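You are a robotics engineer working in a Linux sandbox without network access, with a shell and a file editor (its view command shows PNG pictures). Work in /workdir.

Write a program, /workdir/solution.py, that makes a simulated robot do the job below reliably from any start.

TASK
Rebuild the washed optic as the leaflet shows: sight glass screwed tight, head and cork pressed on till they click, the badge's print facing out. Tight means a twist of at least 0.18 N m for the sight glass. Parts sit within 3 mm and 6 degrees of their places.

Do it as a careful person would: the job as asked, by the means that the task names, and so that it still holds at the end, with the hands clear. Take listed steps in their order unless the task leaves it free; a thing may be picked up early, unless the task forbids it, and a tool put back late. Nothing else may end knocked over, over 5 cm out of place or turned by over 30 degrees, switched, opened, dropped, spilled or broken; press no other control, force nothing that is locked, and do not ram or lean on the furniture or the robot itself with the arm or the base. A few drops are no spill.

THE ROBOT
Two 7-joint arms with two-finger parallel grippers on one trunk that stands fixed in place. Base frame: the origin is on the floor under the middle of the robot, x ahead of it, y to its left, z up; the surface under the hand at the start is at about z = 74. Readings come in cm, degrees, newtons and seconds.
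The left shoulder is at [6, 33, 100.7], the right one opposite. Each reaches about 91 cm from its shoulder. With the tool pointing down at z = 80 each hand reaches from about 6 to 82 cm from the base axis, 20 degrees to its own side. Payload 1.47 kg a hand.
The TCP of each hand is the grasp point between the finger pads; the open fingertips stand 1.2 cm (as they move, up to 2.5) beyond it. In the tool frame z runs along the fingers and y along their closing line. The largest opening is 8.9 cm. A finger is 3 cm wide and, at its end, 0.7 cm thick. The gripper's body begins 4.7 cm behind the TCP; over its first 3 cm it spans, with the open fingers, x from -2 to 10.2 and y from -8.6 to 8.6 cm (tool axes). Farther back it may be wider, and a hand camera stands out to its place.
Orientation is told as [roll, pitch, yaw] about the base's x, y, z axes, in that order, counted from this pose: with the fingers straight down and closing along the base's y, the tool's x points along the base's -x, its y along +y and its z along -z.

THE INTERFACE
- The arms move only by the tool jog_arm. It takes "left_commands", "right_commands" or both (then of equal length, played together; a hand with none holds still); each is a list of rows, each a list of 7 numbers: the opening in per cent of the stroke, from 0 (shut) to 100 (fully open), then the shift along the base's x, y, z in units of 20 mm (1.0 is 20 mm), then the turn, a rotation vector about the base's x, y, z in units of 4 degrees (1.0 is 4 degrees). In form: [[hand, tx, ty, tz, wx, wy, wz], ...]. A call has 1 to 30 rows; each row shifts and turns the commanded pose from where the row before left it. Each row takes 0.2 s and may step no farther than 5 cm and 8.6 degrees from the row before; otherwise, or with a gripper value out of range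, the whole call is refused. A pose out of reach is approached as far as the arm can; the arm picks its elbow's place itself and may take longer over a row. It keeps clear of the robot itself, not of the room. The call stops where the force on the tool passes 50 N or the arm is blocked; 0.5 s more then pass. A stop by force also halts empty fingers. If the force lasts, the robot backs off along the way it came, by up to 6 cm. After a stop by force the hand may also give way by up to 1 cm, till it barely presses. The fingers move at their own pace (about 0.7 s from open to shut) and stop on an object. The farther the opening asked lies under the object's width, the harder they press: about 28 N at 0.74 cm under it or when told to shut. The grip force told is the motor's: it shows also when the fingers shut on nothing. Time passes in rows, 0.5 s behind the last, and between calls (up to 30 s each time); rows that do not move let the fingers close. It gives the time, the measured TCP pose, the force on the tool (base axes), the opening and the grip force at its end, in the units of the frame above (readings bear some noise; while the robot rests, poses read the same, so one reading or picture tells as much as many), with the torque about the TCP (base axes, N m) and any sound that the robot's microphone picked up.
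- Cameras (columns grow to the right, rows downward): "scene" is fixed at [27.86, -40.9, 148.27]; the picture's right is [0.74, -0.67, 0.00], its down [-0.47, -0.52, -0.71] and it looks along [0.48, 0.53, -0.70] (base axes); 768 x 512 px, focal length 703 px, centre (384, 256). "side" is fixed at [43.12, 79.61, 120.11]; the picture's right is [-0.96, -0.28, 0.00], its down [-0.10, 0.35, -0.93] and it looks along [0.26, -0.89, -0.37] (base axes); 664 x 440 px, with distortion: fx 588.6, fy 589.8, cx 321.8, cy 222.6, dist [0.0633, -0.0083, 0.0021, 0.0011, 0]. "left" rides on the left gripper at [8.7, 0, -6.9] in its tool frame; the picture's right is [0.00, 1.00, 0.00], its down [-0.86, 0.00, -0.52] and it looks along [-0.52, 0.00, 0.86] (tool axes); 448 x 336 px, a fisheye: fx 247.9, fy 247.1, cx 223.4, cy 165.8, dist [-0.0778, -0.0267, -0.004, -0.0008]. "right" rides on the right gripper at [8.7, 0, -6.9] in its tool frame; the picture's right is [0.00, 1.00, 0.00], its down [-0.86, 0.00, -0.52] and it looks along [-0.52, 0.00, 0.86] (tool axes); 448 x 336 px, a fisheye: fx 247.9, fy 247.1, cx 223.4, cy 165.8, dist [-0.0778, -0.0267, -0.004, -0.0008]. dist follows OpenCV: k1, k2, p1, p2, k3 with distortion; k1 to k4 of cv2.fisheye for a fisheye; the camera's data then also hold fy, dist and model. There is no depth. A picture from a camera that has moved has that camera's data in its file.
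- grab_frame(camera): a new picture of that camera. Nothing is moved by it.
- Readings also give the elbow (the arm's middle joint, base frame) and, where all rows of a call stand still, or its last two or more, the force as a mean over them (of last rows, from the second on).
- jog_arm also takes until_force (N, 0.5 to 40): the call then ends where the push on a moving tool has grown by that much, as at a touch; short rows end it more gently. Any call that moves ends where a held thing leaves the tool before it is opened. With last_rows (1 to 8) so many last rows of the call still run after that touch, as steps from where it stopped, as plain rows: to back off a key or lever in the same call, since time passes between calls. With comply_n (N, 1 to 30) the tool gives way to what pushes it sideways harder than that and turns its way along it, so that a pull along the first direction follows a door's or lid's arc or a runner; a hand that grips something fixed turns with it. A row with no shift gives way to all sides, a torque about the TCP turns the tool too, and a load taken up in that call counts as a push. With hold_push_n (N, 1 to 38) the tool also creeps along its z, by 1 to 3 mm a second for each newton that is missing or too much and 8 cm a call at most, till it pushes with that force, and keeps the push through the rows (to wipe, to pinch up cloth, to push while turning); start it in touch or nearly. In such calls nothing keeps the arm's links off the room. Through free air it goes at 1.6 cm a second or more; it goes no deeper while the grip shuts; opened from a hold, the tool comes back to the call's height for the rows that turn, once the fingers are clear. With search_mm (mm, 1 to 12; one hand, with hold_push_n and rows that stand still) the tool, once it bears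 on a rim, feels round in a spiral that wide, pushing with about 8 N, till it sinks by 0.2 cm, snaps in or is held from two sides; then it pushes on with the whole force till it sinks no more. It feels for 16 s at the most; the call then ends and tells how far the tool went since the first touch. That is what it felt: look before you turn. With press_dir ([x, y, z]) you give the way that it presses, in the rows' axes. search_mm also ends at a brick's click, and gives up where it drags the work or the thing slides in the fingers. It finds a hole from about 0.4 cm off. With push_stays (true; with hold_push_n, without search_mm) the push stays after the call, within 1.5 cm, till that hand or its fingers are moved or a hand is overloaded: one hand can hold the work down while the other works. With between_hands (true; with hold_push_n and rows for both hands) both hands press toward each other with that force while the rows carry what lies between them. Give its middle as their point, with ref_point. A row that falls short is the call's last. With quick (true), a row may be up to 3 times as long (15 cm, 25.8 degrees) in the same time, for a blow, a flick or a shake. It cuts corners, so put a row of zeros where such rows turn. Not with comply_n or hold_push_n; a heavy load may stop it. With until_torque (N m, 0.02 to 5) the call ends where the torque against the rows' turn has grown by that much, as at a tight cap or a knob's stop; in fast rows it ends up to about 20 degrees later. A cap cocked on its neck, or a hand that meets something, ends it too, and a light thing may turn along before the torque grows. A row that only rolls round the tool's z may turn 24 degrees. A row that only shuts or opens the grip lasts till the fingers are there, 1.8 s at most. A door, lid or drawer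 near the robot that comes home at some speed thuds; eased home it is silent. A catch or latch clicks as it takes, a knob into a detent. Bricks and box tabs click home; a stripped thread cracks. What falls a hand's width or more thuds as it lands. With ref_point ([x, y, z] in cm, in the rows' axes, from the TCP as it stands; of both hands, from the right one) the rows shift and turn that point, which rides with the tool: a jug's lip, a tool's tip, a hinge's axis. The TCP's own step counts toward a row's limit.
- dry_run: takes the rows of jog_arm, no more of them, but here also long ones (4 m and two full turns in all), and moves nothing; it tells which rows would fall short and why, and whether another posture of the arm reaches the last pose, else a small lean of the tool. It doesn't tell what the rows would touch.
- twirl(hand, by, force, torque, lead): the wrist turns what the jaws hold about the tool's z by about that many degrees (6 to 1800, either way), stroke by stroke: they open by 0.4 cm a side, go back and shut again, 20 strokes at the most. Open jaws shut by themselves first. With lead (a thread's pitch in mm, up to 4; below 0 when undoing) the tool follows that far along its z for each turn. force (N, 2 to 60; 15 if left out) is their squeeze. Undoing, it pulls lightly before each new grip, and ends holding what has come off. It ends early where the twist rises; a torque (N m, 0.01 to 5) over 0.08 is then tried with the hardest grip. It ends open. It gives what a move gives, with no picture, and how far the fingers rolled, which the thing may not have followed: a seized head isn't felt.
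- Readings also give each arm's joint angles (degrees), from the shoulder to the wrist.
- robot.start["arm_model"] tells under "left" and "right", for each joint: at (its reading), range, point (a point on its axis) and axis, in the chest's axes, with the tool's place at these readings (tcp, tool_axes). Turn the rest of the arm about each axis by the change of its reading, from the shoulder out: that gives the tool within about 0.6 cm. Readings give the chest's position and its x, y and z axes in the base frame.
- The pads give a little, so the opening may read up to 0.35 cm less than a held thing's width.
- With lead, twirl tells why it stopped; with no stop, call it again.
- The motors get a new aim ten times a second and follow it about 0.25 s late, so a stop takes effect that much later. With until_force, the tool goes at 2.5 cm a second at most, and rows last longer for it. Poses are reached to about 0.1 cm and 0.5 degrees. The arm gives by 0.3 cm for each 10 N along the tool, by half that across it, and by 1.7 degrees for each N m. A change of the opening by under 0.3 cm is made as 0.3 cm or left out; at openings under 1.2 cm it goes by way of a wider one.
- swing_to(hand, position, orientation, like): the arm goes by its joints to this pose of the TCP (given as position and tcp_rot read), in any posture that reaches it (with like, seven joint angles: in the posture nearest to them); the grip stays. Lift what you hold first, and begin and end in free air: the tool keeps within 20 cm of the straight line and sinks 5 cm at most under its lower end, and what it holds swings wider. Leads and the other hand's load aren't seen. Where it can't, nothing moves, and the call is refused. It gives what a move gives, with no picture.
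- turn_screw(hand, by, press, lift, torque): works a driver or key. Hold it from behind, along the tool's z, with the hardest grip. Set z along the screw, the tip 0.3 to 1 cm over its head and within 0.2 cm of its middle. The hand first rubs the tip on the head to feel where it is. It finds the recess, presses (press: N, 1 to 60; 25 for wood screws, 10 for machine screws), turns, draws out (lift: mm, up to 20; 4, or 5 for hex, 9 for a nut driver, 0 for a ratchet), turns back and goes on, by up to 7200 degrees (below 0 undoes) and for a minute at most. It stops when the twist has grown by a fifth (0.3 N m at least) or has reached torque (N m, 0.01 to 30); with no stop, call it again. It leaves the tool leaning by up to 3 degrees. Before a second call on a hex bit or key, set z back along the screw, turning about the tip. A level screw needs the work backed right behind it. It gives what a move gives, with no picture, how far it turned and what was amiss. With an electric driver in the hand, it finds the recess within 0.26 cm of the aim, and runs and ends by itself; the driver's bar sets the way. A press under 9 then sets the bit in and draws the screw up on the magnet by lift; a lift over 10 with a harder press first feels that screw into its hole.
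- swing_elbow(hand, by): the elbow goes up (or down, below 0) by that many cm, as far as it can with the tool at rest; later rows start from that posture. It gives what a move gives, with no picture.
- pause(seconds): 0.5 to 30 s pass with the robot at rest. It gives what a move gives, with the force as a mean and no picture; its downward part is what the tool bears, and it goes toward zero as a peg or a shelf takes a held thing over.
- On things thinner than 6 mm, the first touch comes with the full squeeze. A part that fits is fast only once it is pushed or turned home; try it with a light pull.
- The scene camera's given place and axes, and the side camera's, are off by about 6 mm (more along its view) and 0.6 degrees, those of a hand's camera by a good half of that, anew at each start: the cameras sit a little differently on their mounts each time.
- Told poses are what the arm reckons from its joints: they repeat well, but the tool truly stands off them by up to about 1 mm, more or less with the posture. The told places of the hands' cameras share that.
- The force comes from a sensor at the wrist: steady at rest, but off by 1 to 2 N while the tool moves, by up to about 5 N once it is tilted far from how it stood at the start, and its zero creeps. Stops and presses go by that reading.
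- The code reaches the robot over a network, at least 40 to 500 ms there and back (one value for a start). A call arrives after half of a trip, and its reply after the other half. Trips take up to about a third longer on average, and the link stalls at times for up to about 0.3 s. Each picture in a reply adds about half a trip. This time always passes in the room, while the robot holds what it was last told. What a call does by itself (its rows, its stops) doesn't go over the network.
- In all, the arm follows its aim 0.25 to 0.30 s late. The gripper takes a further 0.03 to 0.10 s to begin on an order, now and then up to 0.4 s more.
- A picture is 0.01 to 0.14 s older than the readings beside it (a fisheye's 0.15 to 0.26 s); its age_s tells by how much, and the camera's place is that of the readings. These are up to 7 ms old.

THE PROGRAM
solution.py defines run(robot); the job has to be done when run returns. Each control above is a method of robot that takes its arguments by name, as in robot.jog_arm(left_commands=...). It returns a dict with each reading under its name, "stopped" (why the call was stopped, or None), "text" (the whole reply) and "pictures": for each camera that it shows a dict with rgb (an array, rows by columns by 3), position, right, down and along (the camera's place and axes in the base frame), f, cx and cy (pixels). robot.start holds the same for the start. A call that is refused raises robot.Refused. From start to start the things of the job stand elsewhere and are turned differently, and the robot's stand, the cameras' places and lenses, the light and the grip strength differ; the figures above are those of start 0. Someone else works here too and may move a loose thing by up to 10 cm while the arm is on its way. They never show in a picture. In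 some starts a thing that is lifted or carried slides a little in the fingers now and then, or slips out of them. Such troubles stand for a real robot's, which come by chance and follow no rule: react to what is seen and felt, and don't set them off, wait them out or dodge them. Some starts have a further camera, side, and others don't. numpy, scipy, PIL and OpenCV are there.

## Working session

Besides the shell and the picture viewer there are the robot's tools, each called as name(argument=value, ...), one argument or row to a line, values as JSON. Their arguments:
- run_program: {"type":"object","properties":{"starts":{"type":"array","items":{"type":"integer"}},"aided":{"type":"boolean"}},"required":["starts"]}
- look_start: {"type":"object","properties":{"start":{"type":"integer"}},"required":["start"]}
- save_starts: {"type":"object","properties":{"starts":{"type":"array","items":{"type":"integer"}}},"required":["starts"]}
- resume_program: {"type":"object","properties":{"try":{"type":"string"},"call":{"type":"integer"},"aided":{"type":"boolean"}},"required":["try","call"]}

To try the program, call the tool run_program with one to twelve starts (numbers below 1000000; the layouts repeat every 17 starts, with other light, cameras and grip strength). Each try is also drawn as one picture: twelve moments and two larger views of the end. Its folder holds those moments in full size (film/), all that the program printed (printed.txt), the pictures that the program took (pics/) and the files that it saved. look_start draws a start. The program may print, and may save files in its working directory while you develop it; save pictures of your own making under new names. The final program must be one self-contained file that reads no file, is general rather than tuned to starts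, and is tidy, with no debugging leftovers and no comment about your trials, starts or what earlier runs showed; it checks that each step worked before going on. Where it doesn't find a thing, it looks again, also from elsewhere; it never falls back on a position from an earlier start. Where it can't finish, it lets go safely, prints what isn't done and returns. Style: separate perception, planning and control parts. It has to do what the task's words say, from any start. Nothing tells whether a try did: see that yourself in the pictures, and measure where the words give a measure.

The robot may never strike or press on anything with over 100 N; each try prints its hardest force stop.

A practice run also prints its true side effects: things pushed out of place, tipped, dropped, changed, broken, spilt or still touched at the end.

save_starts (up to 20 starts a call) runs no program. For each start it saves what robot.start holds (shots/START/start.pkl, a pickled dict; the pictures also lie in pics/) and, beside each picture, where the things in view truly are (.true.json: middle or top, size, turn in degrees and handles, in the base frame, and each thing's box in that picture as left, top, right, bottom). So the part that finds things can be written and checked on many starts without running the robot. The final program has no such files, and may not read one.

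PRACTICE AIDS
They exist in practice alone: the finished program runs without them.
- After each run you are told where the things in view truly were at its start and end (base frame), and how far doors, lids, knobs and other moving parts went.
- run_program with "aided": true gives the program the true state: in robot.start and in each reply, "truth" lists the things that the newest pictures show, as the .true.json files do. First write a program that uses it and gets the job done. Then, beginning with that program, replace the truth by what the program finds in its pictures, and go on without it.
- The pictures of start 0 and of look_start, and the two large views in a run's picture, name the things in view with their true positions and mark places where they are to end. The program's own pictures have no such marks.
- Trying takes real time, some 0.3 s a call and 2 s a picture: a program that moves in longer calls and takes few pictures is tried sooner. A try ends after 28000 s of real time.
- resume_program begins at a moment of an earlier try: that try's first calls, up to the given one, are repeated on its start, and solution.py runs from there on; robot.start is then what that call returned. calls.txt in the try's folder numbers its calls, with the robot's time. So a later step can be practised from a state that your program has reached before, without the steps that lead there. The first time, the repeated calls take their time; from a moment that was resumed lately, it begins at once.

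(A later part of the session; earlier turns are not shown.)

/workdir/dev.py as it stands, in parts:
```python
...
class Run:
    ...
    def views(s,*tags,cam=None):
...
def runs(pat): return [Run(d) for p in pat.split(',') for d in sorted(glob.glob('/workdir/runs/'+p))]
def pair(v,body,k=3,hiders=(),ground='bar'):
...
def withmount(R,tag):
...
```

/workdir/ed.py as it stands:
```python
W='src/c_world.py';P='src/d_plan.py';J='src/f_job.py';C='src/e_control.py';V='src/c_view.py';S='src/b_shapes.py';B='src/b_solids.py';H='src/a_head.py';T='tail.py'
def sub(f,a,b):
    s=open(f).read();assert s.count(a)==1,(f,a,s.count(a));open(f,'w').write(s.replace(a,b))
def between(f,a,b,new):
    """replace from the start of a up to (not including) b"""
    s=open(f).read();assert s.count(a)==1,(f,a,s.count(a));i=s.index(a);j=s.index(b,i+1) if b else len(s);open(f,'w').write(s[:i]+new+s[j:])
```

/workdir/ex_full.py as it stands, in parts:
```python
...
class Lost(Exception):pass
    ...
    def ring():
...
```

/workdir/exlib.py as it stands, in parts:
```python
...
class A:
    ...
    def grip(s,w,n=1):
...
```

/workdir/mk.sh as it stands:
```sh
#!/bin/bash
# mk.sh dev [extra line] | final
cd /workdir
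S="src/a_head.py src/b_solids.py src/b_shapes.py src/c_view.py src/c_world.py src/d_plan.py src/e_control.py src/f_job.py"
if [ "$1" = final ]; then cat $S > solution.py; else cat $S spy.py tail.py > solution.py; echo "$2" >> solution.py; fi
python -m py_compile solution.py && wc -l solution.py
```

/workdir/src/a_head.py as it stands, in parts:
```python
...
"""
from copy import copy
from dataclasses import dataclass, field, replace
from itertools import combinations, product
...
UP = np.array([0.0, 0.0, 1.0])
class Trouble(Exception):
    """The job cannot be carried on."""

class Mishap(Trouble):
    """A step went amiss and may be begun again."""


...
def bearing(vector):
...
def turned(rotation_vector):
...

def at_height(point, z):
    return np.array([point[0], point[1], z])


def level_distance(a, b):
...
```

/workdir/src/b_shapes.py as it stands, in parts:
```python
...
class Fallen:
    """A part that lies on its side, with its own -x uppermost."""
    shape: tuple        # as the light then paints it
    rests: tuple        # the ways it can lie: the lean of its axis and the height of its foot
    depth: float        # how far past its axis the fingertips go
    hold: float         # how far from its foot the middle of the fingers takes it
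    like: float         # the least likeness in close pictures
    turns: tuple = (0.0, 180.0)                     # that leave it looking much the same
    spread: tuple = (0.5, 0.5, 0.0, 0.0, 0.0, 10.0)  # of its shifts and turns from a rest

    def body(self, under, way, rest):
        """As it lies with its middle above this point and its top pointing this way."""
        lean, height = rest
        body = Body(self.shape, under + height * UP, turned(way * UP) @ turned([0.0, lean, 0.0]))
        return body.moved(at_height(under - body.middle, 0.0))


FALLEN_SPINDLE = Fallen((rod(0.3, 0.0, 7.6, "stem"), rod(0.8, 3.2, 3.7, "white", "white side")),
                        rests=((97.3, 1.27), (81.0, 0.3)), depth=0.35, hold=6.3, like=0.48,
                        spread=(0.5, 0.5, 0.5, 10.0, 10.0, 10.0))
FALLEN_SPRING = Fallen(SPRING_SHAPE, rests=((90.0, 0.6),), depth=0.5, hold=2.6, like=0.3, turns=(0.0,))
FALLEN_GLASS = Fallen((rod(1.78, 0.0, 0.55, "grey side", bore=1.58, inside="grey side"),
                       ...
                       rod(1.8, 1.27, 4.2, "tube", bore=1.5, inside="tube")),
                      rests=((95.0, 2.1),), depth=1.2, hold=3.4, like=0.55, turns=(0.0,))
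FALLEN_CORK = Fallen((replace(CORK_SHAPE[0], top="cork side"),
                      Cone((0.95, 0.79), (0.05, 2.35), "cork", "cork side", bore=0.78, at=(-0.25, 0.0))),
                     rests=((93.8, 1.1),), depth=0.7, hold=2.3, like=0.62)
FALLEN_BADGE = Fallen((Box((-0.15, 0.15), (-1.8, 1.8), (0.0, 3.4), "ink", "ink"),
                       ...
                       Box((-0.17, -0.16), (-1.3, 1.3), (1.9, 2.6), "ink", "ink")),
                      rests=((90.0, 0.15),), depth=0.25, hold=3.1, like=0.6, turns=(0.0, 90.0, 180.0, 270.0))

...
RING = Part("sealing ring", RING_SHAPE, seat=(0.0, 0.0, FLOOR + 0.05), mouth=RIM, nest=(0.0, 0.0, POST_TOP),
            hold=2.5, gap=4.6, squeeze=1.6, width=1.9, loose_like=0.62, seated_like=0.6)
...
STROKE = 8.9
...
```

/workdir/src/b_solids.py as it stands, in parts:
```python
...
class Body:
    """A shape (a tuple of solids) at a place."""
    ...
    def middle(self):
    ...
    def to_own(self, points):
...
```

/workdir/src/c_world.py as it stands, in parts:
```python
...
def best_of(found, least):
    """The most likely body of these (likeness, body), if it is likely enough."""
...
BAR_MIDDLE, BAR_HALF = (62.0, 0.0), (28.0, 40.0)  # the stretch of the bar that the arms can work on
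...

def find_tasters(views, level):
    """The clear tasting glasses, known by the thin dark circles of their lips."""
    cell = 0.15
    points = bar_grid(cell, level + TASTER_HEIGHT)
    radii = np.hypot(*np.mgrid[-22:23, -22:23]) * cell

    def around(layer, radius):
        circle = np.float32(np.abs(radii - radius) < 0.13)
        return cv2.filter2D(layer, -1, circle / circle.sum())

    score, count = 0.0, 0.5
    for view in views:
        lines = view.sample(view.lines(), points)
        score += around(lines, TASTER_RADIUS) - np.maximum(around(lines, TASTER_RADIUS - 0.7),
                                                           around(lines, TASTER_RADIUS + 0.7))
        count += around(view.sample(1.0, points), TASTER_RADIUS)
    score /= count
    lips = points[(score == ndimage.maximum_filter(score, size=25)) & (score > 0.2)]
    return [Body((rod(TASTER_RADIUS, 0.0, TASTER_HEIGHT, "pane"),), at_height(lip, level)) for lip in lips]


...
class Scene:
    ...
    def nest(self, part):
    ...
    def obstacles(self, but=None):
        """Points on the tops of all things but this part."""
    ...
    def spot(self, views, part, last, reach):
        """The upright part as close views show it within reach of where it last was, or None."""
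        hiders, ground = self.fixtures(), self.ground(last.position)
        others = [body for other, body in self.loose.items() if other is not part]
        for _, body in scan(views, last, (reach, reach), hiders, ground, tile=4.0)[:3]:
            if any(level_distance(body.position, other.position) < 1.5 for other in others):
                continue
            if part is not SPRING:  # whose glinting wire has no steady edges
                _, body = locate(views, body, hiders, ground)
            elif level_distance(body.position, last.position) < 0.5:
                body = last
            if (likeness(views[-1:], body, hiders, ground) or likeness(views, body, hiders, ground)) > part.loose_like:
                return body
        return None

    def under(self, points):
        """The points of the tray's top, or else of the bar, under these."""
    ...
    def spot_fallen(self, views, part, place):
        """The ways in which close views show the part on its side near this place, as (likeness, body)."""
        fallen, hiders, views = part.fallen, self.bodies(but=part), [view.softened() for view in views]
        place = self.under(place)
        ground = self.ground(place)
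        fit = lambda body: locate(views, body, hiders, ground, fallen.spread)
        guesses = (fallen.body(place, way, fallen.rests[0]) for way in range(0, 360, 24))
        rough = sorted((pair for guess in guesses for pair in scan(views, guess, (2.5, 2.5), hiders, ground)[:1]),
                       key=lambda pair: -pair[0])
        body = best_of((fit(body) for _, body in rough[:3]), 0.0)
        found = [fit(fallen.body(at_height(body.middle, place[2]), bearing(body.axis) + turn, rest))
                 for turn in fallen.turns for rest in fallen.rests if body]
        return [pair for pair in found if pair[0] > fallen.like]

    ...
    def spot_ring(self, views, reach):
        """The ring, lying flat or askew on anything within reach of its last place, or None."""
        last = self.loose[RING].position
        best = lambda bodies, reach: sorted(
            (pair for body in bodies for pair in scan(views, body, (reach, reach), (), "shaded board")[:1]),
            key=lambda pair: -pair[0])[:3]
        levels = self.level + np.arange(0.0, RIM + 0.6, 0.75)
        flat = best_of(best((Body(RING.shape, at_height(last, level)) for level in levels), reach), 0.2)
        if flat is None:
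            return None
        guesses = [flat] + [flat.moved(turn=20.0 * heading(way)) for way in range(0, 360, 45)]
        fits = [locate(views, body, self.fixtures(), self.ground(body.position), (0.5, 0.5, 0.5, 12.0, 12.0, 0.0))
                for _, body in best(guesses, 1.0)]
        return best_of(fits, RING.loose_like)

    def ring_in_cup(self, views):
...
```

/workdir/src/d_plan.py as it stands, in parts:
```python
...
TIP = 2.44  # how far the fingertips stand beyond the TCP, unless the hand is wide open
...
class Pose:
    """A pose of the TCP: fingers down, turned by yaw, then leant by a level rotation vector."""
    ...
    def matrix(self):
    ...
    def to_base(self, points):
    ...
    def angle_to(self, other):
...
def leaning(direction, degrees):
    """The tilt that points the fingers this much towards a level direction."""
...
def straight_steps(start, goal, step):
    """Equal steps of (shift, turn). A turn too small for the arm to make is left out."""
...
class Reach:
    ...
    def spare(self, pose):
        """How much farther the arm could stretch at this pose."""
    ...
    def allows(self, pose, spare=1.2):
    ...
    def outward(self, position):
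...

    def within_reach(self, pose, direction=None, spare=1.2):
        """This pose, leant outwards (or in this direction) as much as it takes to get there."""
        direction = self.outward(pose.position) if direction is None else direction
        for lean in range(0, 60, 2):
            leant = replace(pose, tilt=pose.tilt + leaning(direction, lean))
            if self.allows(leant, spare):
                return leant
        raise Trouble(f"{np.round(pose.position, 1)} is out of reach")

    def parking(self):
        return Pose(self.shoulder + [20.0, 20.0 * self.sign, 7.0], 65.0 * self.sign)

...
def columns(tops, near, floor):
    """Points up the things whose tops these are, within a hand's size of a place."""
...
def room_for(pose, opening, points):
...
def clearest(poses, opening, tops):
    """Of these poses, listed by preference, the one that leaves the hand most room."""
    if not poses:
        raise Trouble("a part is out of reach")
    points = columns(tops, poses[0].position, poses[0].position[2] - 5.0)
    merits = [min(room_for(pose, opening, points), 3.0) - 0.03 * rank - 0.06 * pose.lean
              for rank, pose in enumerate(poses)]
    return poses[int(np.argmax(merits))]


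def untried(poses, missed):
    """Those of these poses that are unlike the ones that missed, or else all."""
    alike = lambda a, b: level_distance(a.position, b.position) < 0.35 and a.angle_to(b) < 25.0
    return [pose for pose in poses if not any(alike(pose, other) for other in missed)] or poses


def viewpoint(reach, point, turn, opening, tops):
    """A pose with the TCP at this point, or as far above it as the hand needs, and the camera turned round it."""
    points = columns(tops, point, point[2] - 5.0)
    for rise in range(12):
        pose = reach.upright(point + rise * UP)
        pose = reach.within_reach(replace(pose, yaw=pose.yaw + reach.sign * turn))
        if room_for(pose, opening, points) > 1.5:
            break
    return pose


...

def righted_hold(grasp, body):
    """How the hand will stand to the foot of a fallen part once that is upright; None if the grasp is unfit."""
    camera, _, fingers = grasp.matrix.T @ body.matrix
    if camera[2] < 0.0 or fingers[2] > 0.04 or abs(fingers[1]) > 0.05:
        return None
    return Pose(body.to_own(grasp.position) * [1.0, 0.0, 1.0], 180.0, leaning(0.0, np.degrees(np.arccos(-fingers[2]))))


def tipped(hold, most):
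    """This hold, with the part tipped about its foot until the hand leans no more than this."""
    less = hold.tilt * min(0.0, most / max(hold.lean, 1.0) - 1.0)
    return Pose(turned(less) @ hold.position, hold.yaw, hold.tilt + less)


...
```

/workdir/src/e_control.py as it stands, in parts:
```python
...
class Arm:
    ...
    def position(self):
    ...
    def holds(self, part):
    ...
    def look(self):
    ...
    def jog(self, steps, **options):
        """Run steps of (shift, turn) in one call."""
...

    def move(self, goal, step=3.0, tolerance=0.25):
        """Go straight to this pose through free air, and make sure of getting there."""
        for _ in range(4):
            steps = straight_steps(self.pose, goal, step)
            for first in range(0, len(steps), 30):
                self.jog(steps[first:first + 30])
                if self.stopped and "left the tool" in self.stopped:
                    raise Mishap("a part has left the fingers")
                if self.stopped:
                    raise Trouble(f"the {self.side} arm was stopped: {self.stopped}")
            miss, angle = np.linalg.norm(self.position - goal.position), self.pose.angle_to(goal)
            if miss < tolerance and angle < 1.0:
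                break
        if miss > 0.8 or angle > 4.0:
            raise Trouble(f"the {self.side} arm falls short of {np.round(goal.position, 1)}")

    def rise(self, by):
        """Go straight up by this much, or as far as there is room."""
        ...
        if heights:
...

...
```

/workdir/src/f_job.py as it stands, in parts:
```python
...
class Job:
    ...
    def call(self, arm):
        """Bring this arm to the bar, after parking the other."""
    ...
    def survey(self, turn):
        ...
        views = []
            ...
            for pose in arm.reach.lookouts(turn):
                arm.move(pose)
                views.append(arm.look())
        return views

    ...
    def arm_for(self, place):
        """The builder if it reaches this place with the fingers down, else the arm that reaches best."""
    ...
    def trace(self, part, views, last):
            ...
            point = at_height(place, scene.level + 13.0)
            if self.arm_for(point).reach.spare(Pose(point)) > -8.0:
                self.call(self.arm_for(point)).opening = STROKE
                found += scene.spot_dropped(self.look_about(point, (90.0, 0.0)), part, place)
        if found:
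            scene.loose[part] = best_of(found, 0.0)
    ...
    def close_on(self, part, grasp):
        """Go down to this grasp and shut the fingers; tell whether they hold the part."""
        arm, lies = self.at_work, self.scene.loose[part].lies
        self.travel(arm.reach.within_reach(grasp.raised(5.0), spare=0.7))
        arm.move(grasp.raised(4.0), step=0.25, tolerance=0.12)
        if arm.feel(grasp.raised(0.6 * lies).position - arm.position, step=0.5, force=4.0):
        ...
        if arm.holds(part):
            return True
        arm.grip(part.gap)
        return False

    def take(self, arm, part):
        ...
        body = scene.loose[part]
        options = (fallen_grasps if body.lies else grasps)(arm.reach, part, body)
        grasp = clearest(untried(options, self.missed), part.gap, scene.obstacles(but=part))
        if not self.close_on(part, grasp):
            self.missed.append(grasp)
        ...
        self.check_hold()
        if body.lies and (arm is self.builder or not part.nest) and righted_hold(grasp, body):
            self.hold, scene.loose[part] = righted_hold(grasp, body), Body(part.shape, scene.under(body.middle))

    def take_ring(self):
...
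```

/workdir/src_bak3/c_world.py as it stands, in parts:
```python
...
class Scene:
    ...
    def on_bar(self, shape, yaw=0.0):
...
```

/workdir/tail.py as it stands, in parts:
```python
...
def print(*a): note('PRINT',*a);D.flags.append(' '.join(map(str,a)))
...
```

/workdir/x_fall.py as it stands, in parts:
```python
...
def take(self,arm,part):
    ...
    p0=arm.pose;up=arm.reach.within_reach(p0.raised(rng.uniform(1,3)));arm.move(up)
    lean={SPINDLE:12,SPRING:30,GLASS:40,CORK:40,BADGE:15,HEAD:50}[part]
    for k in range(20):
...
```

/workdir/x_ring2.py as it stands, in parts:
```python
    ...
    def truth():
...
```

```bash
cd /workdir && python - <<'E'
from ed import *
sub(W,'''        return best_of(fits, RING.loose_like)
''','''        ring, post = best_of(fits, RING.loose_like), self.nest(RING).position[2]
        if ring and ring.lean < 5.0 and abs(ring.position[2] - post) < 0.25:  # flat on its post
            return Body(RING.shape, at_height(ring.position, post))
        return ring
''')
sub(H,'''class Mishap(Trouble):''','''class OutOfReach(Trouble):
    """No lean of the hand gets it to a place."""


class Mishap(Trouble):''')
between(P,"    def within_reach(","    def parking",'''    def within_reach(self, pose, spare=1.2):
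        """This pose, leant outwards as much as it takes to get there."""
        for lean in range(0, 60, 2):
            leant = replace(pose, tilt=pose.tilt + leaning(self.outward(pose.position), lean))
            if self.allows(leant, spare):
                return leant
        raise OutOfReach(f"{np.round(pose.position, 1)} is out of reach")

''')
sub(P,'raise Trouble("a part is out of reach")','raise OutOfReach("a part is out of reach")')
sub(J,'''            if self.arm_for(point).reach.spare(Pose(point)) > -8.0:
                self.call(self.arm_for(point)).opening = STROKE
''','''            self.call(self.arm_for(point)).opening = STROKE
            with suppress(OutOfReach):
''')
sub(H,"from copy import copy\n","from contextlib import suppress\nfrom copy import copy\n")
between(C,"    def move(self","    def rise",'''    def approach(self, goal, step=3.0, tolerance=0.25):
        """Go straight towards this pose through free air; tell whether the arm got there."""
        for _ in range(4):
            steps = straight_steps(self.pose, goal, step)
            for first in range(0, len(steps), 30):
                self.jog(steps[first:first + 30])
                if self.stopped and "left the tool" in self.stopped:
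                    raise Mishap("a part has left the fingers")
                if self.stopped:
                    raise Trouble(f"the {self.side} arm was stopped: {self.stopped}")
            miss, angle = np.linalg.norm(self.position - goal.position), self.pose.angle_to(goal)
            if miss < tolerance and angle < 1.0:
                break
        return miss < 0.8 and angle < 4.0

    def move(self, goal, step=3.0, tolerance=0.25):
        if not self.approach(goal, step, tolerance):
            raise Trouble(f"the {self.side} arm falls short of {np.round(goal.position, 1)}")

''')
sub(J,'''                arm.move(pose)
                views.append(arm.look())''','''                arm.approach(pose)
                views.append(arm.look())''')
sub(W,'''def find_tasters(''','''def on_bar(place):
    return bool(np.all(np.abs(place[:2] - BAR_MIDDLE) < BAR_HALF))


def find_tasters(''')
sub(W,'''            if any(level_distance(body.position, other.position) < 1.5 for other in others):
''','''            if not on_bar(body.position) or any(level_distance(body.position, other) < 1.5 for other in others):
''')
sub(W,"        others = [body for other, body in self.loose.items() if other is not part]\n        for _, body in scan","        others = [body.position for other, body in self.loose.items() if other is not part]\n        for _, body in scan")
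sub(J,'''        grasp = clearest(untried(options, self.missed), part.gap, scene.obstacles(but=part))
''','''        arm.opening = part.width + 1.0 if body.lies else part.gap
        grasp = clearest(untried(options, self.missed), arm.opening, scene.obstacles(but=part))
''')
sub(J,'''        arm, lies = self.at_work, self.scene.loose[part].lies
''','''        arm, lies = self.at_work, self.scene.loose[part].lies
        opening = arm.opening
''')
sub(J,'''            return True
        arm.grip(part.gap)
        return False''','''            return True
        arm.grip(opening)
        return False''')
E
grep -n "for turn, along" src/d_plan.py; python - <<'E'
import os;os.chdir('/workdir')
import sys;sys.path.insert(0,'.')
from dev import *
for pat,way in (('054_start0',161),('054_start9',124),('050_start2',None)):
    R=runs(pat)[0];v=list(withmount(R,'spindle_measure'))[-1];t=v.truth['valve spindle'];print(t)
E
grep "fallen" runs/050_start2/log.txt | tail -1
```

```text
205:    for turn, along in product((180.0, 0.0), (0.0, 0.5)):
{'name': 'valve spindle', 'centre': [65.4, 14.5, 74.8], 'size': [1.6, 1.6, 7.6], 'yaw': -126.0, 'tilt': 97, 'foot_top_z': [73.2, 76.3]}
{'name': 'valve spindle', 'centre': [66.9, 14.8, 77.0], 'size': [1.6, 1.6, 7.6], 'yaw': -131.0, 'tilt': 97, 'foot_top_z': [75.4, 78.5]}
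{'name': 'valve spindle', 'centre': [60.7, 10.8, 74.8], 'size': [1.6, 1.6, 7.6], 'yaw': -118.0, 'tilt': 97, 'foot_top_z': [73.3, 76.2]}
528   fallen [60.81 10.81] [(0.61, 174, 101), (0.61, 174, 99), (0.59, -6, 81), (0.59, -6, 80)] [-0.01 -0.05  0.  ] tilt 97 100.6
```

```bash
cd /workdir && python - <<'E'
from ed import *
sub(S,"    hold: float         # how far from its foot the middle of the fingers takes it\n","    holds: tuple        # how far from its foot the fingers can take it; to set it upright, no less than the first\n")
sub(S,"depth=0.35, hold=6.3, like=0.48,\n                        spread","depth=0.35, holds=(6.3, 7.2, 5.3, 1.6, 0.5),\n                        like=0.48, spread")
sub(S,"depth=0.5, hold=2.6,","depth=0.55, holds=(2.6, 3.1, 0.4),")
sub(S,"hold=3.4, like=0.55","holds=(3.4, 3.9), like=0.55")
sub(S,"hold=2.3, like","holds=(2.3, 2.8), like")
sub(S,"depth=0.25, hold=3.1, like=0.6, turns","depth=0.25, holds=(3.1, 3.6, 1.0), like=0.6,\n                      turns")
sub(P,"""    for turn, along in product((180.0, 0.0), (0.0, 0.5)):
        tips = body.to_base([part.fallen.depth, 0.0, part.fallen.hold + along])""","""    for turn, along in product((180.0, 0.0), part.fallen.holds):
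        tips = body.to_base([part.fallen.depth, 0.0, along])""")
between(P,"def righted_hold","def tipped",'''def righted_hold(part, grasp, body):
    """How the hand will stand to the foot of a fallen part once that is upright; None if the grasp is unfit."""
    camera, _, fingers = grasp.matrix.T @ body.matrix
    tcp, tips = body.to_own(grasp.to_base([0.0 * UP, TIP * UP]))
    if camera[2] < 0.0 or fingers[2] > 0.04 or abs(fingers[1]) > 0.05 or tips[2] < part.fallen.holds[0] - 0.3:
        return None
    return Pose(tcp * [1.0, 0.0, 1.0], 180.0, leaning(0.0, np.degrees(np.arccos(-fingers[2]))))


''')
sub(J,'''        if body.lies and (arm is self.builder or not part.nest) and righted_hold(grasp, body):
            self.hold, scene.loose[part] = righted_hold(grasp, body), Body(part.shape, scene.under(body.middle))
''','''        righted = body.lies and (arm is self.builder or not part.nest) and righted_hold(part, grasp, body)
        if righted:
            self.hold, scene.loose[part] = righted, Body(part.shape, scene.under(body.middle))
''')
sub(P,'''    merits = [min(room_for(pose, opening, points), 3.0) - 0.03 * rank - 0.06 * pose.lean
              for rank, pose in enumerate(poses)]
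    return poses[int(np.argmax(merits))]''','''    rooms = np.array([room_for(pose, opening, points) for pose in poses])
    drawbacks = [0.03 * rank + 0.06 * pose.lean for rank, pose in enumerate(poses)]
    return poses[int(np.argmax(rooms.clip(max=3.0) + 3.0 * (rooms + 0.1).clip(max=0.0) - drawbacks))]''')
E
./mk.sh dev "DROPS=[SPINDLE];SEED=3;D.stop=SPRING
$(cat x_fall.py | sed 's/SPINDLE:12/SPINDLE:3/')"
```

```text
1912 solution.py
```

run_program(
  starts=[0,9,13,2],
  aided=true,
)

```text
start 0: the program ran to its end; ended at 1110 s after 662 calls; force stops 0; side effects: none; picture: runs/056_start0/film.png
truly, at the start (base frame, cm): sealing ring middle [63.5, 26.2, 77.2], turned 91.0 degrees; valve spindle middle [69.5, 20.0, 78.3], turned 90.0 degrees; coil spring middle [63.7, 20.0, 77.7], turned 90.0 degrees; measure badge middle [69.5, 25.6, 76.2], turned -90.0 degrees; sight glass middle [65.2, -12.3, 76.1], turned -94.0 degrees; optic head middle [73.6, 8.0, 76.2], turned -17.0 degrees; cork sleeve middle [80.1, 3.7, 75.2], turned 122.0 degrees; thumb nut middle [62.0, 55.0, 91.2], turned -90.0 degrees; tasting glass middle [58.0, -20.5, 77.5], turned 90.0 degrees; top cover middle [62.0, 60.0, 90.5], turned -90.0 degrees
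truly, at the end (base frame, cm): sealing ring middle [61.6, 8.0, 81.8], turned -17.0 degrees; valve spindle middle [61.5, 8.0, 82.1], turned -94.0 degrees; coil spring middle [63.7, 20.0, 77.7], turned 92.0 degrees; measure badge middle [69.5, 25.6, 76.2], turned -90.0 degrees; sight glass middle [65.2, -12.3, 76.1], turned -94.0 degrees; optic head middle [73.6, 8.0, 76.2], turned -17.0 degrees; cork sleeve middle [80.1, 3.7, 75.2], turned 122.0 degrees; thumb nut middle [62.0, 55.0, 91.2], turned -90.0 degrees; top cover middle [62.0, 60.0, 90.5], turned -90.0 degrees; thumb nut middle [62.0, 65.0, 91.2], turned -90.0 degrees; steel barrel middle [62.0, 60.0, 83.7], turned -90.0 degrees; piston middle [62.0, 60.0, 87.6], turned -90.0 degrees
1110s taps {'spindle': 2} ['DROP valve spindle 97', 'Once more: the valve spindle is not in the fingers.', 'Once more: the fingers have missed the valve spindle.', 'Once more: the fingers have missed the valve spindle.', 'SLID valve spindle [-4.4   0.05  3.96]', 'SLID valve spindle [4.4  0.06 3.94]', 'Once more: the fingers have missed the valve spindle.', 'SLID valve spindle [ 4.22 -0.02  4.08]', 'SLID valve spindle [ 4.21 -0.    3.92]', 'SLID valve spindle [4.25 0.02 3.93]', 'SLID valve spindle [ 4.3  -0.01  3.88]', 'SLID valve spindle [4.19 0.06 3.92]', 'Once more: the valve spindle cannot be held fitly.', 'SLID valve spindle [4.25 0.03 3.95]', 'SLID valve spindle [4.22 0.01 3.9 ]', 'Once more: the fingers have missed the valve spindle.', 'SLID valve spindle [4.24 0.05 3.99]', 'SLID valve spindle [ 4.25 -0.03  3.97]', 'SLID valve spindle [ 4.16 -0.04  3.86]', 'SLID valve spindle [4.25 0.01 3.94]', 'SLID valve spindle [4.15 0.   3.98]', 'Once more: the valve spindle cannot be held fitly.', 'SLID valve spindle [0.   0.03 0.31]',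 'Stopped: dev stop. Not fitted: spring, sight glass, head, cork, badge.']

start 9: the program ran to its end; ended at 297 s after 177 calls; force stops 0; side effects: none; picture: runs/056_start9/film.png
truly, at the start (base frame, cm): sealing ring middle [64.9, 15.9, 77.1], turned 90.0 degrees; valve spindle middle [69.5, 10.0, 78.3], turned 90.0 degrees; coil spring middle [63.7, 10.0, 77.7], turned 90.0 degrees; measure badge middle [69.5, 15.6, 76.2], turned -90.0 degrees; sight glass middle [69.6, -15.4, 76.1], turned 99.0 degrees; optic head middle [72.6, -22.2, 76.2], turned -75.0 degrees; cork sleeve middle [53.1, -18.2, 75.2], turned -71.0 degrees; tasting glass middle [58.0, -30.5, 77.5], turned 90.0 degrees; thumb nut middle [62.0, 45.0, 91.2], turned -90.0 degrees; tasting glass middle [66.8, -30.5, 77.5], turned 90.0 degrees; top cover middle [62.0, 50.0, 90.5], turned -90.0 degrees; steel barrel middle [62.0, 50.0, 83.7], turned -90.0 degrees; piston middle [62.0, 50.0, 87.6], turned -90.0 degrees; thumb nut middle [62.0, 55.0, 91.2], turned -90.0 degrees; tasting glass middle [75.6, -30.5, 77.5], turned 90.0 degrees
truly, at the end (base frame, cm): sealing ring middle [61.5, -2.0, 81.8], turned 105.0 degrees; valve spindle middle [61.5, -2.0, 82.1], turned 106.0 degrees; coil spring middle [63.7, 10.0, 77.7], turned 90.0 degrees; measure badge middle [69.5, 15.6, 76.2], turned -90.0 degrees; sight glass middle [69.6, -15.4, 76.1], turned 99.0 degrees; optic head middle [72.6, -22.2, 76.2], turned -75.0 degrees; cork sleeve middle [53.1, -18.2, 75.2], turned -71.0 degrees; thumb nut middle [62.0, 55.0, 91.2], turned -90.0 degrees; top cover middle [62.0, 50.0, 90.5], turned -90.0 degrees; thumb nut middle [62.0, 45.0, 91.2], turned -90.0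 degrees; steel barrel middle [62.0, 50.0, 83.7], turned -90.0 degrees; piston middle [62.0, 50.0, 87.6], turned -90.0 degrees
296s taps {'spindle': 1} ['DROP valve spindle 1', 'Once more: the valve spindle is not in the fingers.', 'Stopped: dev stop. Not fitted: spring, sight glass, head, cork, badge.']

start 13: the program ran to its end; ended at 652 s after 372 calls; force stops 0; side effects: none; picture: runs/056_start13/film.png
truly, at the start (base frame, cm): sealing ring middle [64.3, 20.5, 77.2], turned 83.0 degrees; valve spindle middle [69.5, 15.0, 78.3], turned 90.0 degrees; coil spring middle [63.7, 15.0, 77.7], turned 90.0 degrees; measure badge middle [69.5, 20.6, 76.2], turned -90.0 degrees; sight glass middle [76.4, 7.4, 76.1], turned 106.0 degrees; optic head middle [75.1, -1.7, 76.2], turned 54.0 degrees; cork sleeve middle [70.0, -16.9, 75.2], turned -146.0 degrees; thumb nut middle [62.0, 50.0, 91.2], turned -90.0 degrees; top cover middle [62.0, 55.0, 90.5], turned -90.0 degrees; tasting glass middle [58.0, -25.5, 77.5], turned 90.0 degrees
truly, at the end (base frame, cm): sealing ring middle [61.5, 3.0, 81.8], turned 78.0 degrees; valve spindle middle [53.8, -11.8, 74.8], turned -82.0 degrees; coil spring middle [63.7, 15.0, 77.7], turned 91.0 degrees; measure badge middle [69.5, 20.7, 76.2], turned -90.0 degrees; sight glass middle [76.4, 7.4, 76.1], turned 106.0 degrees; optic head middle [75.1, -1.7, 76.2], turned 54.0 degrees; cork sleeve middle [70.0, -16.9, 75.2], turned -146.0 degrees; thumb nut middle [62.0, 50.0, 91.2], turned -90.0 degrees; thumb nut middle [62.0, 60.0, 91.2], turned -90.0 degrees; top cover middle [62.0, 55.0, 90.5], turned -90.0 degrees; steel barrel middle [62.0, 55.0, 83.7], turned -90.0 degrees; piston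 middle [62.0, 55.0, 87.6], turned -90.0 degrees
652s taps {'spindle': 30} ['DROP valve spindle 97', 'Once more: the valve spindle is not in the fingers.', 'SLID valve spindle [-4.51  0.    3.58]', 'SLID valve spindle [4.41 0.03 3.99]', 'SLID valve spindle [ 4.12 -0.08  3.87]', 'Stopped: the spindle does not go into its hole. Not fitted: valve spindle, spring, sight glass, head, cork, badge.']

start 2: the program ran to its end; ended at 557 s after 340 calls; force stops 0; side effects: none; picture: runs/056_start2/film.png
truly, at the start (base frame, cm): sealing ring middle [59.3, 20.7, 77.2], turned 83.0 degrees; valve spindle middle [64.5, 15.0, 78.3], turned 90.0 degrees; coil spring middle [58.7, 15.0, 77.7], turned 90.0 degrees; measure badge middle [64.5, 20.6, 76.2], turned -90.0 degrees; sight glass middle [47.0, -1.8, 76.1], turned -75.0 degrees; optic head middle [59.3, -10.9, 76.2], turned -157.0 degrees; cork sleeve middle [58.6, -5.2, 75.2], turned 92.0 degrees; tasting glass middle [53.0, -25.5, 77.5], turned 90.0 degrees; tasting glass middle [61.8, -25.5, 77.5], turned 90.0 degrees; tasting glass middle [70.6, -25.5, 77.5], turned 90.0 degrees; red miniature middle [70.5, -34.0, 79.3], turned -90.0 degrees; thumb nut middle [57.0, 50.0, 91.2], turned -90.0 degrees
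truly, at the end (base frame, cm): sealing ring middle [56.6, 3.0, 81.8], turned -78.0 degrees; valve spindle middle [62.5, 9.2, 75.8], turned -24.0 degrees; coil spring middle [58.7, 15.0, 77.7], turned 90.0 degrees; measure badge middle [64.5, 20.6, 76.2], turned -90.0 degrees; sight glass middle [47.0, -1.8, 76.1], turned -75.0 degrees; optic head middle [59.3, -10.9, 76.2], turned -157.0 degrees; cork sleeve middle [58.6, -5.2, 75.2], turned 92.0 degrees; thumb nut middle [57.0, 50.0, 91.2], turned -90.0 degrees; thumb nut middle [57.0, 60.0, 91.2], turned -90.0 degrees; top cover middle [57.0, 55.0, 90.5], turned -90.0 degrees; steel barrel middle [57.0, 55.0, 83.7], turned -90.0 degrees; piston middle [57.0, 55.0, 87.6], turned -90.0 degrees; valve cage middle [57.0, 55.0, 78.7], turned -90.0 degrees; flight board middle [56.0, -50.0, 75.1], turned -90.0 degrees
557s taps {} ['DROP valve spindle 101', 'Once more: the valve spindle is not in the fingers.', 'Once more: the fingers have missed the valve spindle.', 'Once more: the fingers have missed the valve spindle.', 'Once more: the fingers have missed the valve spindle.', 'Once more: the fingers have missed the valve spindle.', 'Once more: the fingers have missed the valve spindle.', 'Once more: the fingers have missed the valve spindle.', 'Once more: the fingers have missed the valve spindle.', 'Once more: the fingers have missed the valve spindle.', 'Once more: the fingers have missed the valve spindle.', 'Stopped: the valve spindle could not be fitted. Not fitted: valve spindle, spring, sight glass, head, cork, badge.']
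```

```bash
cd /workdir && sed -n '/DROP/,$p' runs/056_start0/log.txt | grep "took\|fallen.*(\|PRINT" | cut -c1-120 | sed -n '7,22p'; echo; sed -n '/DROP/,$p' runs/056_start13/log.txt | grep -v "None$" | cut -c1-150 | sed -n '4,27p'
```

```text
348   fallen [65.6  14.54] [(0.67, 171, 98), (0.67, 172, 97), (0.64, -8, 85), (0.64, -8, 83)] [ 0.06 -0.02  0.12] tilt 9
370   took left yaw 171 lean 8 [-0.78  0.12  2.07]
398   fallen [48.   -4.41] [(0.69, 92, 98), (0.69, 91, 98), (0.65, -89, 83), (0.65, -89, 82)] [-0.09 -0.09  0.19] tilt 9
424   took left yaw 271 lean 8 [-0.16  6.52  1.3 ]
455   fallen [ 48.   -11.59] [(0.66, -85, 96), (0.66, -85, 96), (0.63, 96, 84), (0.63, 96, 84)] [-0.05 -0.03  0.27] tilt
473 PRINT Once more: the fingers have missed the valve spindle.
490   fallen [ 47.33 -11.75] [(0.61, -88, 97), (0.61, -88, 96), (0.58, 93, 84), (0.58, 92, 83)] [-0.08 -0.02  0.21] tilt
510   took left yaw 92 lean 7 [ 0.23 -5.55  1.41]
533   fallen [ 48.  -11.6] [(0.61, -89, 96), (0.61, -89, 96), (0.59, 91, 84), (0.59, 91, 84)] [-0.16 -0.02  0.08] tilt 9
552   took left yaw 91 lean 6 [ 0.07 -5.5   1.58]
575   fallen [ 48.   -11.61] [(0.64, -90, 96), (0.64, -90, 96), (0.61, 90, 84), (0.61, 90, 84)] [-0.03  0.02  0.1 ] tilt
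593   took left yaw 90 lean 6 [-0.02 -5.46  1.51]
616   fallen [ 48.  -11.6] [(0.63, -90, 97), (0.63, -90, 96), (0.6, 90, 84), (0.6, 90, 84)] [-0.04 -0.02  0.13] tilt 97 
635   took left yaw 90 lean 7 [-0.04 -5.55  1.44]
660   fallen [ 48.  -11.6] [(0.63, -90, 96), (0.63, -90, 96), (0.61, 90, 84), (0.6, 90, 84)] [-0.09 -0.04  0.15] tilt 97
678   took left yaw 90 lean 6 [-0.02 -5.51  1.53]

266   fallen [69.49 14.96] [(0.65, 170, 96), (0.65, 168, 97), (0.63, -9, 88), (0.62, -8, 88)] [-0.02  0.01 -0.04] tilt 97 95.9
289   fallen [68.25 18.48] [(0.57, 165, 101), (0.57, 166, 101), (0.56, -14, 79), (0.57, -12, 81)] [ 0.09 -0.07 -0.13] tilt 97 100.7
311   took left yaw 166 lean 11 [-0.86  0.22  2.01]
311   inhand lift [-4.51  0.    3.58] tilt 97 w 0.59 g 26.9 SLID
340   fallen [48.   -8.44] [(0.65, 90, 99), (0.62, 93, 90), (0.59, -87, 91), (0.61, -90, 82)] [-0.14 -0.12  0.15] tilt 97 98.6
367   took left yaw 270 lean 9 [-0.03  6.64  1.3 ]
367   inhand lift [4.41 0.03 3.99] tilt 97 w 0.55 g 27.0 SLID
399   fallen [ 48.   -15.58] [(0.58, -89, 96), (0.58, -89, 95), (0.55, 91, 85), (0.55, 91, 84)] [-0.19 -0.04  0.12] tilt 97 95.3
420   took left yaw 91 lean 5 [ 0.09 -6.45  1.53]
420   inhand lift [ 4.12 -0.08  3.87] tilt 98 w 0.59 g 27.1 SLID
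446   fallen [ 48.   -15.61] [(0.56, -91, 96), (0.56, -91, 96), (0.54, 89, 84), (0.54, 89, 84)] [-0.14 -0.06  0.07] tilt 97 96.4
465   took left yaw 180 lean 90 [-2.09 -0.    6.28]
465   inhand lift [ 0.03 -0.    0.15] tilt 97 w 0.59 g 26.8 
474   inhand over [-0.03  0.08  0.14] tilt 1 w 0.59 g 26.9 
479   blocked [-0. -0.] [ 0.   -0.07 -1.43]
484   blocked [-0.    0.06] [-0.    0.02 -1.42]
489   blocked [0.16 0.01] [ 0.09 -0.04 -1.39]
494   blocked [-0.14  0.01] [-0.08 -0.01 -1.87]
499   blocked [-0.2   0.03] [-0.1   0.01 -1.48]
504   blocked [-0.25  0.03] [-0.18 -0.01 -1.41]
510   blocked [-0.11  0.19] [-0.09  0.08 -1.44]
515   blocked [-0.18 -0.11] [-0.17 -0.09 -1.38]
520   blocked [0.05 0.15] [-0.02  0.05 -1.46]
524   blocked [0.14 0.17] [ 0.2   0.18 -1.2 ]
```

```bash
cd /workdir && grep -B2 "blocked" runs/056_start13/calls.log | grep -v "^--" | sed -n '7,15p' | cut -c1-190; grep blocked runs/056_start13/log.txt | sed -n '11,30p' | sed 's/.*\] //' | tr '\n' ' '
```

```text
277 487s l jog_ 5r g0.00 d[0.12,-0.06,-0.4] t[0.0,0.0,0.0]  -> [59.46,2.97,88.2] [87.2,89.8,-92.8] F[1.1,-1.7,-1.3] w0.59 g27.5 
278 489s l jog_ 17r g0.00 d[0.0,0.0,-2.0] t[0.0,0.0,0.0] {'until_force': 2.0} -> [59.47,2.98,87.6] [81.9,89.8,-98.1] F[0.8,-1.9,-1.1] w0.59 g27.4 ['stopped in row 7 (left']
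#   blocked [0.16 0.01] [ 0.09 -0.04 -1.39]
280 491s l jog_ 5r g0.00 d[-0.23,0.0,-0.4] t[0.0,0.0,0.0]  -> [59.21,2.96,88.19] [88.8,89.8,-91.2] F[1.2,-1.7,-1.5] w0.59 g27.3 
281 494s l jog_ 17r g0.00 d[0.0,0.0,-2.0] t[0.0,0.0,0.0] {'until_force': 2.0} -> [59.3,3.0,87.12] [101.4,89.9,-78.6] F[2.2,-1.5,-1.6] w0.59 g26.7 ['stopped in row 11 (lef']
#   blocked [-0.14  0.01] [-0.08 -0.01 -1.87]
283 497s l jog_ 5r g0.00 d[-0.05,-0.0,-0.4] t[0.0,0.0,0.0]  -> [59.12,2.95,88.23] [87.4,89.8,-92.6] F[1.1,-1.7,-1.3] w0.59 g27.0 
284 499s l jog_ 17r g0.00 d[0.0,0.0,-2.02] t[0.0,0.0,0.0] {'until_force': 2.0} -> [59.27,3.03,87.51] [100.6,89.8,-79.4] F[2.1,-1.6,-1.8] w0.59 g27.4 ['stopped in row 8 (left']
#   blocked [-0.2   0.03] [-0.1   0.01 -1.48]
[-0.04 -0.11 -1.37] [-0.14  0.05 -1.46] [-0.06  0.12 -1.41] [-0.18  0.04 -1.42] [ 0.2  -0.1  -1.18] [-0.13  0.12 -1.41] [-0.28  0.03 -1.34] [-0.11 -0.03 -1.46] [-0.16 -0.06 -1.43] [-0.12 -0.13 -1.35] [-0.06  0.08 -1.43] [-0.11  0.17 -1.36] [ 0.54  0.   -1.2 ] [-0.09  0.07 -1.5 ] [-0.03  0.09 -1.44] [ 0.05  0.09 -1.36] [-0.22  0.13 -1.35] [ 0.01 -0.06 -1.39] [-0.44 -0.09 -1.17] [-0.07  0.01 -1.51] 
```

```bash
cd /workdir && python - <<'E'
from ed import *
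between(P,"def untried(","def viewpoint","")
sub(P,"def tipped(",'''def choose_grasp(reach, part, body, opening, tops, missed):
    """The grasp with most room; if possible one unlike those that missed, and one that can right a fallen part."""
    alike = lambda a, b: level_distance(a.position, b.position) < 0.35 and a.angle_to(b) < 25.0
    poses = (fallen_grasps if body.lies else grasps)(reach, part, body)
    poses = [pose for pose in poses if not any(alike(pose, other) for other in missed)] or poses
    if body.lies:
        points = columns(tops, body.middle, body.middle[2] - 0.1)
        clear = [pose for pose in poses if room_for(pose, opening, points) > 0.1]
        poses = [pose for pose in clear if righted_hold(part, pose, body)] or clear or poses
    return clearest(poses, opening, tops)


def tipped(''')
sub(P,'''    rooms = np.array([room_for(pose, opening, points) for pose in poses])
    drawbacks = [0.03 * rank + 0.06 * pose.lean for rank, pose in enumerate(poses)]
    return poses[int(np.argmax(rooms.clip(max=3.0) + 3.0 * (rooms + 0.1).clip(max=0.0) - drawbacks))]''','''    merits = [min(room_for(pose, opening, points), 3.0) - 0.03 * rank - 0.06 * pose.lean
              for rank, pose in enumerate(poses)]
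    return poses[int(np.argmax(merits))]''')
sub(J,'''        options = (fallen_grasps if body.lies else grasps)(arm.reach, part, body)
''','')
sub(J,"clearest(untried(options, self.missed), arm.opening, scene.obstacles(but=part))","choose_grasp(arm.reach, part, body, arm.opening, scene.obstacles(but=part), self.missed)")
sub(S,'''        body = Body(self.shape, under + height * UP, turned(way * UP) @ turned([0.0, lean, 0.0]))
''','''        body = Body(self.shape, under + height * UP, toppled(way, lean))
''')
sub(H,"def at_height",'''def toppled(way, lean):
    """The attitude of a thing that has tipped over its own x, by this lean and this way."""
    return turned(way * UP) @ turned([0.0, lean, 0.0])


def at_height''')
sub(W,"        return [pair for pair in found if pair[0] > fallen.like]","""        return [(score, replace(body, matrix=toppled(bearing(body.axis), body.lean)))
                for score, body in found if score > fallen.like]""")
E
./mk.sh dev "DROPS=[SPINDLE,SPRING];SEED=4;D.stop=GLASS
$(cat x_fall.py | sed 's/SPINDLE:12/SPINDLE:3/;s/SPRING:30/SPRING:10/')"
```

```text
1923 solution.py
```

run_program(
  starts=[0,8,14,16],
  aided=true,
)

```text
start 0: the program ran to its end; ended at 1012 s after 609 calls; force stops 0; side effects: none; picture: runs/057_start0/film.png
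truly, at the start (base frame, cm): sealing ring middle [63.5, 26.2, 77.2], turned 91.0 degrees; valve spindle middle [69.5, 20.0, 78.3], turned 90.0 degrees; coil spring middle [63.7, 20.0, 77.7], turned 90.0 degrees; measure badge middle [69.5, 25.6, 76.2], turned -90.0 degrees; sight glass middle [65.2, -12.3, 76.1], turned -94.0 degrees; optic head middle [73.6, 8.0, 76.2], turned -17.0 degrees; cork sleeve middle [80.1, 3.7, 75.2], turned 122.0 degrees; thumb nut middle [62.0, 55.0, 91.2], turned -90.0 degrees; tasting glass middle [58.0, -20.5, 77.5], turned 90.0 degrees; top cover middle [62.0, 60.0, 90.5], turned -90.0 degrees
truly, at the end (base frame, cm): sealing ring middle [61.6, 8.0, 81.8], turned -16.0 degrees; valve spindle middle [61.5, 8.0, 82.1], turned 45.0 degrees; coil spring middle [60.3, 15.1, 74.6], turned -62.0 degrees; measure badge middle [69.5, 25.7, 76.2], turned -90.0 degrees; sight glass middle [65.2, -12.3, 76.1], turned -94.0 degrees; optic head middle [73.6, 8.0, 76.2], turned -17.0 degrees; cork sleeve middle [80.1, 3.7, 75.2], turned 122.0 degrees; thumb nut middle [62.0, 55.0, 91.2], turned -90.0 degrees; top cover middle [62.0, 60.0, 90.5], turned -90.0 degrees; thumb nut middle [62.0, 65.0, 91.2], turned -90.0 degrees; steel barrel middle [62.0, 60.0, 83.7], turned -90.0 degrees; piston middle [62.0, 60.0, 87.6], turned -90.0 degrees
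1012s taps {'spindle': 1} ['DROP valve spindle 97', 'Once more: the valve spindle is not in the fingers.', 'SLID valve spindle [4.29 0.01 4.02]', 'Once more: the fingers have missed the valve spindle.', 'Once more: the fingers have missed the valve spindle.', 'Once more: the fingers have missed the valve spindle.', 'SLID valve spindle [4.27 0.04 4.1 ]', 'Once more: the fingers have missed the valve spindle.', 'SLID valve spindle [4.21 0.02 4.  ]', 'Once more: the fingers have missed the valve spindle.', 'Once more: the fingers have missed the valve spindle.', 'DROP spring 90', 'Once more: the spring is not in the fingers.', 'Once more: the fingers have missed the spring.', 'Once more: the fingers have missed the spring.', 'Once more: the fingers have missed the spring.', 'Once more: the fingers have missed the spring.', 'Once more: the spring has been moved.', 'Once more: the fingers have missed the spring.', 'Stopped: the left arm falls short of [58.1 12.4 80.6]. Not fitted: spring, sight glass, head, cork, badge.']

start 8: the program ran to its end; ended at 154 s after 89 calls; force stops 0; side effects: measure seal is still touched; picture: runs/057_start8/film.png
truly, at the start (base frame, cm): sealing ring middle [58.7, 6.8, 77.1], turned 79.0 degrees; valve spindle middle [64.5, 0.0, 78.3], turned 90.0 degrees; coil spring middle [58.7, 0.0, 77.7], turned 90.0 degrees; measure badge middle [64.5, 5.6, 76.2], turned -90.0 degrees; sight glass middle [67.8, -5.4, 76.1], turned 64.0 degrees; optic head middle [68.1, -15.6, 76.2], turned 18.0 degrees; cork sleeve middle [51.0, -3.4, 75.2], turned 94.0 degrees; thumb nut middle [57.0, 35.0, 91.2], turned -90.0 degrees; top cover middle [57.0, 40.0, 90.5], turned -90.0 degrees; tasting glass middle [53.0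, -40.5, 77.5], turned 90.0 degrees; thumb nut middle [57.0, 45.0, 91.2], turned -90.0 degrees; steel barrel middle [57.0, 40.0, 83.7], turned -90.0 degrees; tasting glass middle [61.8, -40.5, 77.5], turned 90.0 degrees; piston middle [57.0, 40.0, 87.6], turned -90.0 degrees; valve cage middle [57.0, 40.0, 78.7], turned -90.0 degrees
truly, at the end (base frame, cm): sealing ring middle [57.0, 9.7, 86.3], turned 94.0 degrees; valve spindle middle [64.5, 0.0, 78.3], turned 90.0 degrees; coil spring middle [58.7, 0.0, 77.7], turned 90.0 degrees; measure badge middle [64.5, 5.6, 76.2], turned -90.0 degrees; sight glass middle [67.8, -5.4, 76.1], turned 64.0 degrees; optic head middle [68.1, -15.6, 76.2], turned 18.0 degrees; cork sleeve middle [51.0, -3.4, 75.2], turned 94.0 degrees; scrap tray middle [71.5, 21.0, 75.3], turned -90.0 degrees; thumb nut middle [57.0, 35.0, 91.2], turned -90.0 degrees; top cover middle [57.0, 40.0, 90.5], turned -90.0 degrees; steel barrel middle [57.0, 40.0, 83.7], turned -90.0 degrees; piston middle [57.0, 40.0, 87.6], turned -90.0 degrees; valve cage middle [57.0, 40.0, 78.7], turned -90.0 degrees; leaflet middle [84.4, -7.4, 87.3], turned -90.0 degrees; thumb nut middle [57.0, 45.0, 91.2], turned -90.0 degrees; leaflet middle [88.9, 40.0, 87.3], turned -90.0 degrees
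154s taps {} ['Stopped: the right arm falls short of [ 56.4 -12.   88.5]. Not fitted: sealing ring, valve spindle, spring, sight glass, head, cork, badge.', 'The hand is not clear: the right arm falls short of [45.  16.  88.5].']

start 14: the program ran to its end; ended at 568 s after 338 calls; force stops 0; side effects: none; picture: runs/057_start14/film.png
truly, at the start (base frame, cm): sealing ring middle [63.3, 10.6, 77.2], turned 93.0 degrees; valve spindle middle [69.5, 5.0, 78.3], turned 90.0 degrees; coil spring middle [63.7, 5.0, 77.7], turned 90.0 degrees; measure badge middle [69.5, 10.6, 76.2], turned -90.0 degrees; sight glass middle [45.6, 6.0, 76.1], turned -170.0 degrees; optic head middle [70.4, -3.0, 76.2], turned 16.0 degrees; cork sleeve middle [46.6, -2.1, 75.2], turned 76.0 degrees; thumb nut middle [62.0, 40.0, 91.2], turned -90.0 degrees; top cover middle [62.0, 45.0, 90.5], turned -90.0 degrees
truly, at the end (base frame, cm): sealing ring middle [61.5, -7.0, 81.8], turned 96.0 degrees; valve spindle middle [61.5, -7.0, 82.1], turned 56.0 degrees; coil spring middle [61.6, -7.0, 83.5], turned 114.0 degrees; measure badge middle [69.5, 10.6, 76.2], turned -90.0 degrees; sight glass middle [45.6, 6.0, 76.1], turned -170.0 degrees; optic head middle [70.4, -3.0, 76.2], turned 16.0 degrees; cork sleeve middle [46.6, -2.1, 75.2], turned 76.0 degrees; thumb nut middle [62.0, 50.0, 91.2], turned -90.0 degrees; top cover middle [62.0, 45.0, 90.5], turned -90.0 degrees; thumb nut middle [62.0, 40.0, 91.2], turned -90.0 degrees; steel barrel middle [62.0, 45.0, 83.7], turned -90.0 degrees; piston middle [62.0, 45.0, 87.6], turned -90.0 degrees
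568s taps {'spindle': 3} ['DROP valve spindle 81', 'Once more: the valve spindle is not in the fingers.', 'Once more: the fingers have missed the valve spindle.', 'DROP spring 90', 'Once more: the spring is not in the fingers.', 'Stopped: dev stop. Not fitted: sight glass, head, cork, badge.']

start 16: the program ran to its end; ended at 589 s after 345 calls; force stops 0; side effects: none; picture: runs/057_start16/film.png
truly, at the start (base frame, cm): sealing ring middle [58.2, 10.9, 77.2], turned 98.0 degrees; valve spindle middle [64.5, 5.0, 78.3], turned 90.0 degrees; coil spring middle [58.7, 5.0, 77.7], turned 90.0 degrees; measure badge middle [64.5, 10.6, 76.2], turned -90.0 degrees; sight glass middle [60.8, -16.5, 76.1], turned 149.0 degrees; optic head middle [65.3, -25.7, 76.2], turned -158.0 degrees; cork sleeve middle [44.9, -21.0, 75.2], turned 144.0 degrees; tasting glass middle [53.0, -35.5, 77.5], turned 90.0 degrees; tasting glass middle [61.8, -35.5, 77.5], turned 90.0 degrees; thumb nut middle [57.0, 40.0, 91.2], turned -90.0 degrees; tasting glass middle [70.6, -35.5, 77.5], turned 90.0 degrees
truly, at the end (base frame, cm): sealing ring middle [56.5, -7.0, 81.8], turned 103.0 degrees; valve spindle middle [56.5, -7.0, 82.1], turned -67.0 degrees; coil spring middle [56.6, -7.0, 83.5], turned -157.0 degrees; measure badge middle [64.5, 10.6, 76.2], turned -90.0 degrees; sight glass middle [60.8, -16.5, 76.1], turned 149.0 degrees; optic head middle [65.3, -25.7, 76.2], turned -158.0 degrees; cork sleeve middle [44.9, -21.0, 75.2], turned 144.0 degrees; thumb nut middle [57.0, 50.0, 91.2], turned -90.0 degrees; top cover middle [57.0, 45.0, 90.5], turned -90.0 degrees; thumb nut middle [57.0, 40.0, 91.2], turned -90.0 degrees; steel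 barrel middle [57.0, 45.0, 83.7], turned -90.0 degrees; piston middle [57.0, 45.0, 87.6], turned -90.0 degrees; tasting glass middle [53.0, -35.5, 77.5], turned 90.0 degrees; flight board middle [56.0, -60.0, 75.1], turned -90.0 degrees
589s taps {} ['DROP valve spindle 97', 'Once more: the valve spindle is not in the fingers.', 'SLID valve spindle [ 4.65 -0.08  3.72]', 'DROP spring 90', 'Once more: the spring is not in the fingers.', 'Stopped: dev stop. Not fitted: sight glass, head, cork, badge.']
```

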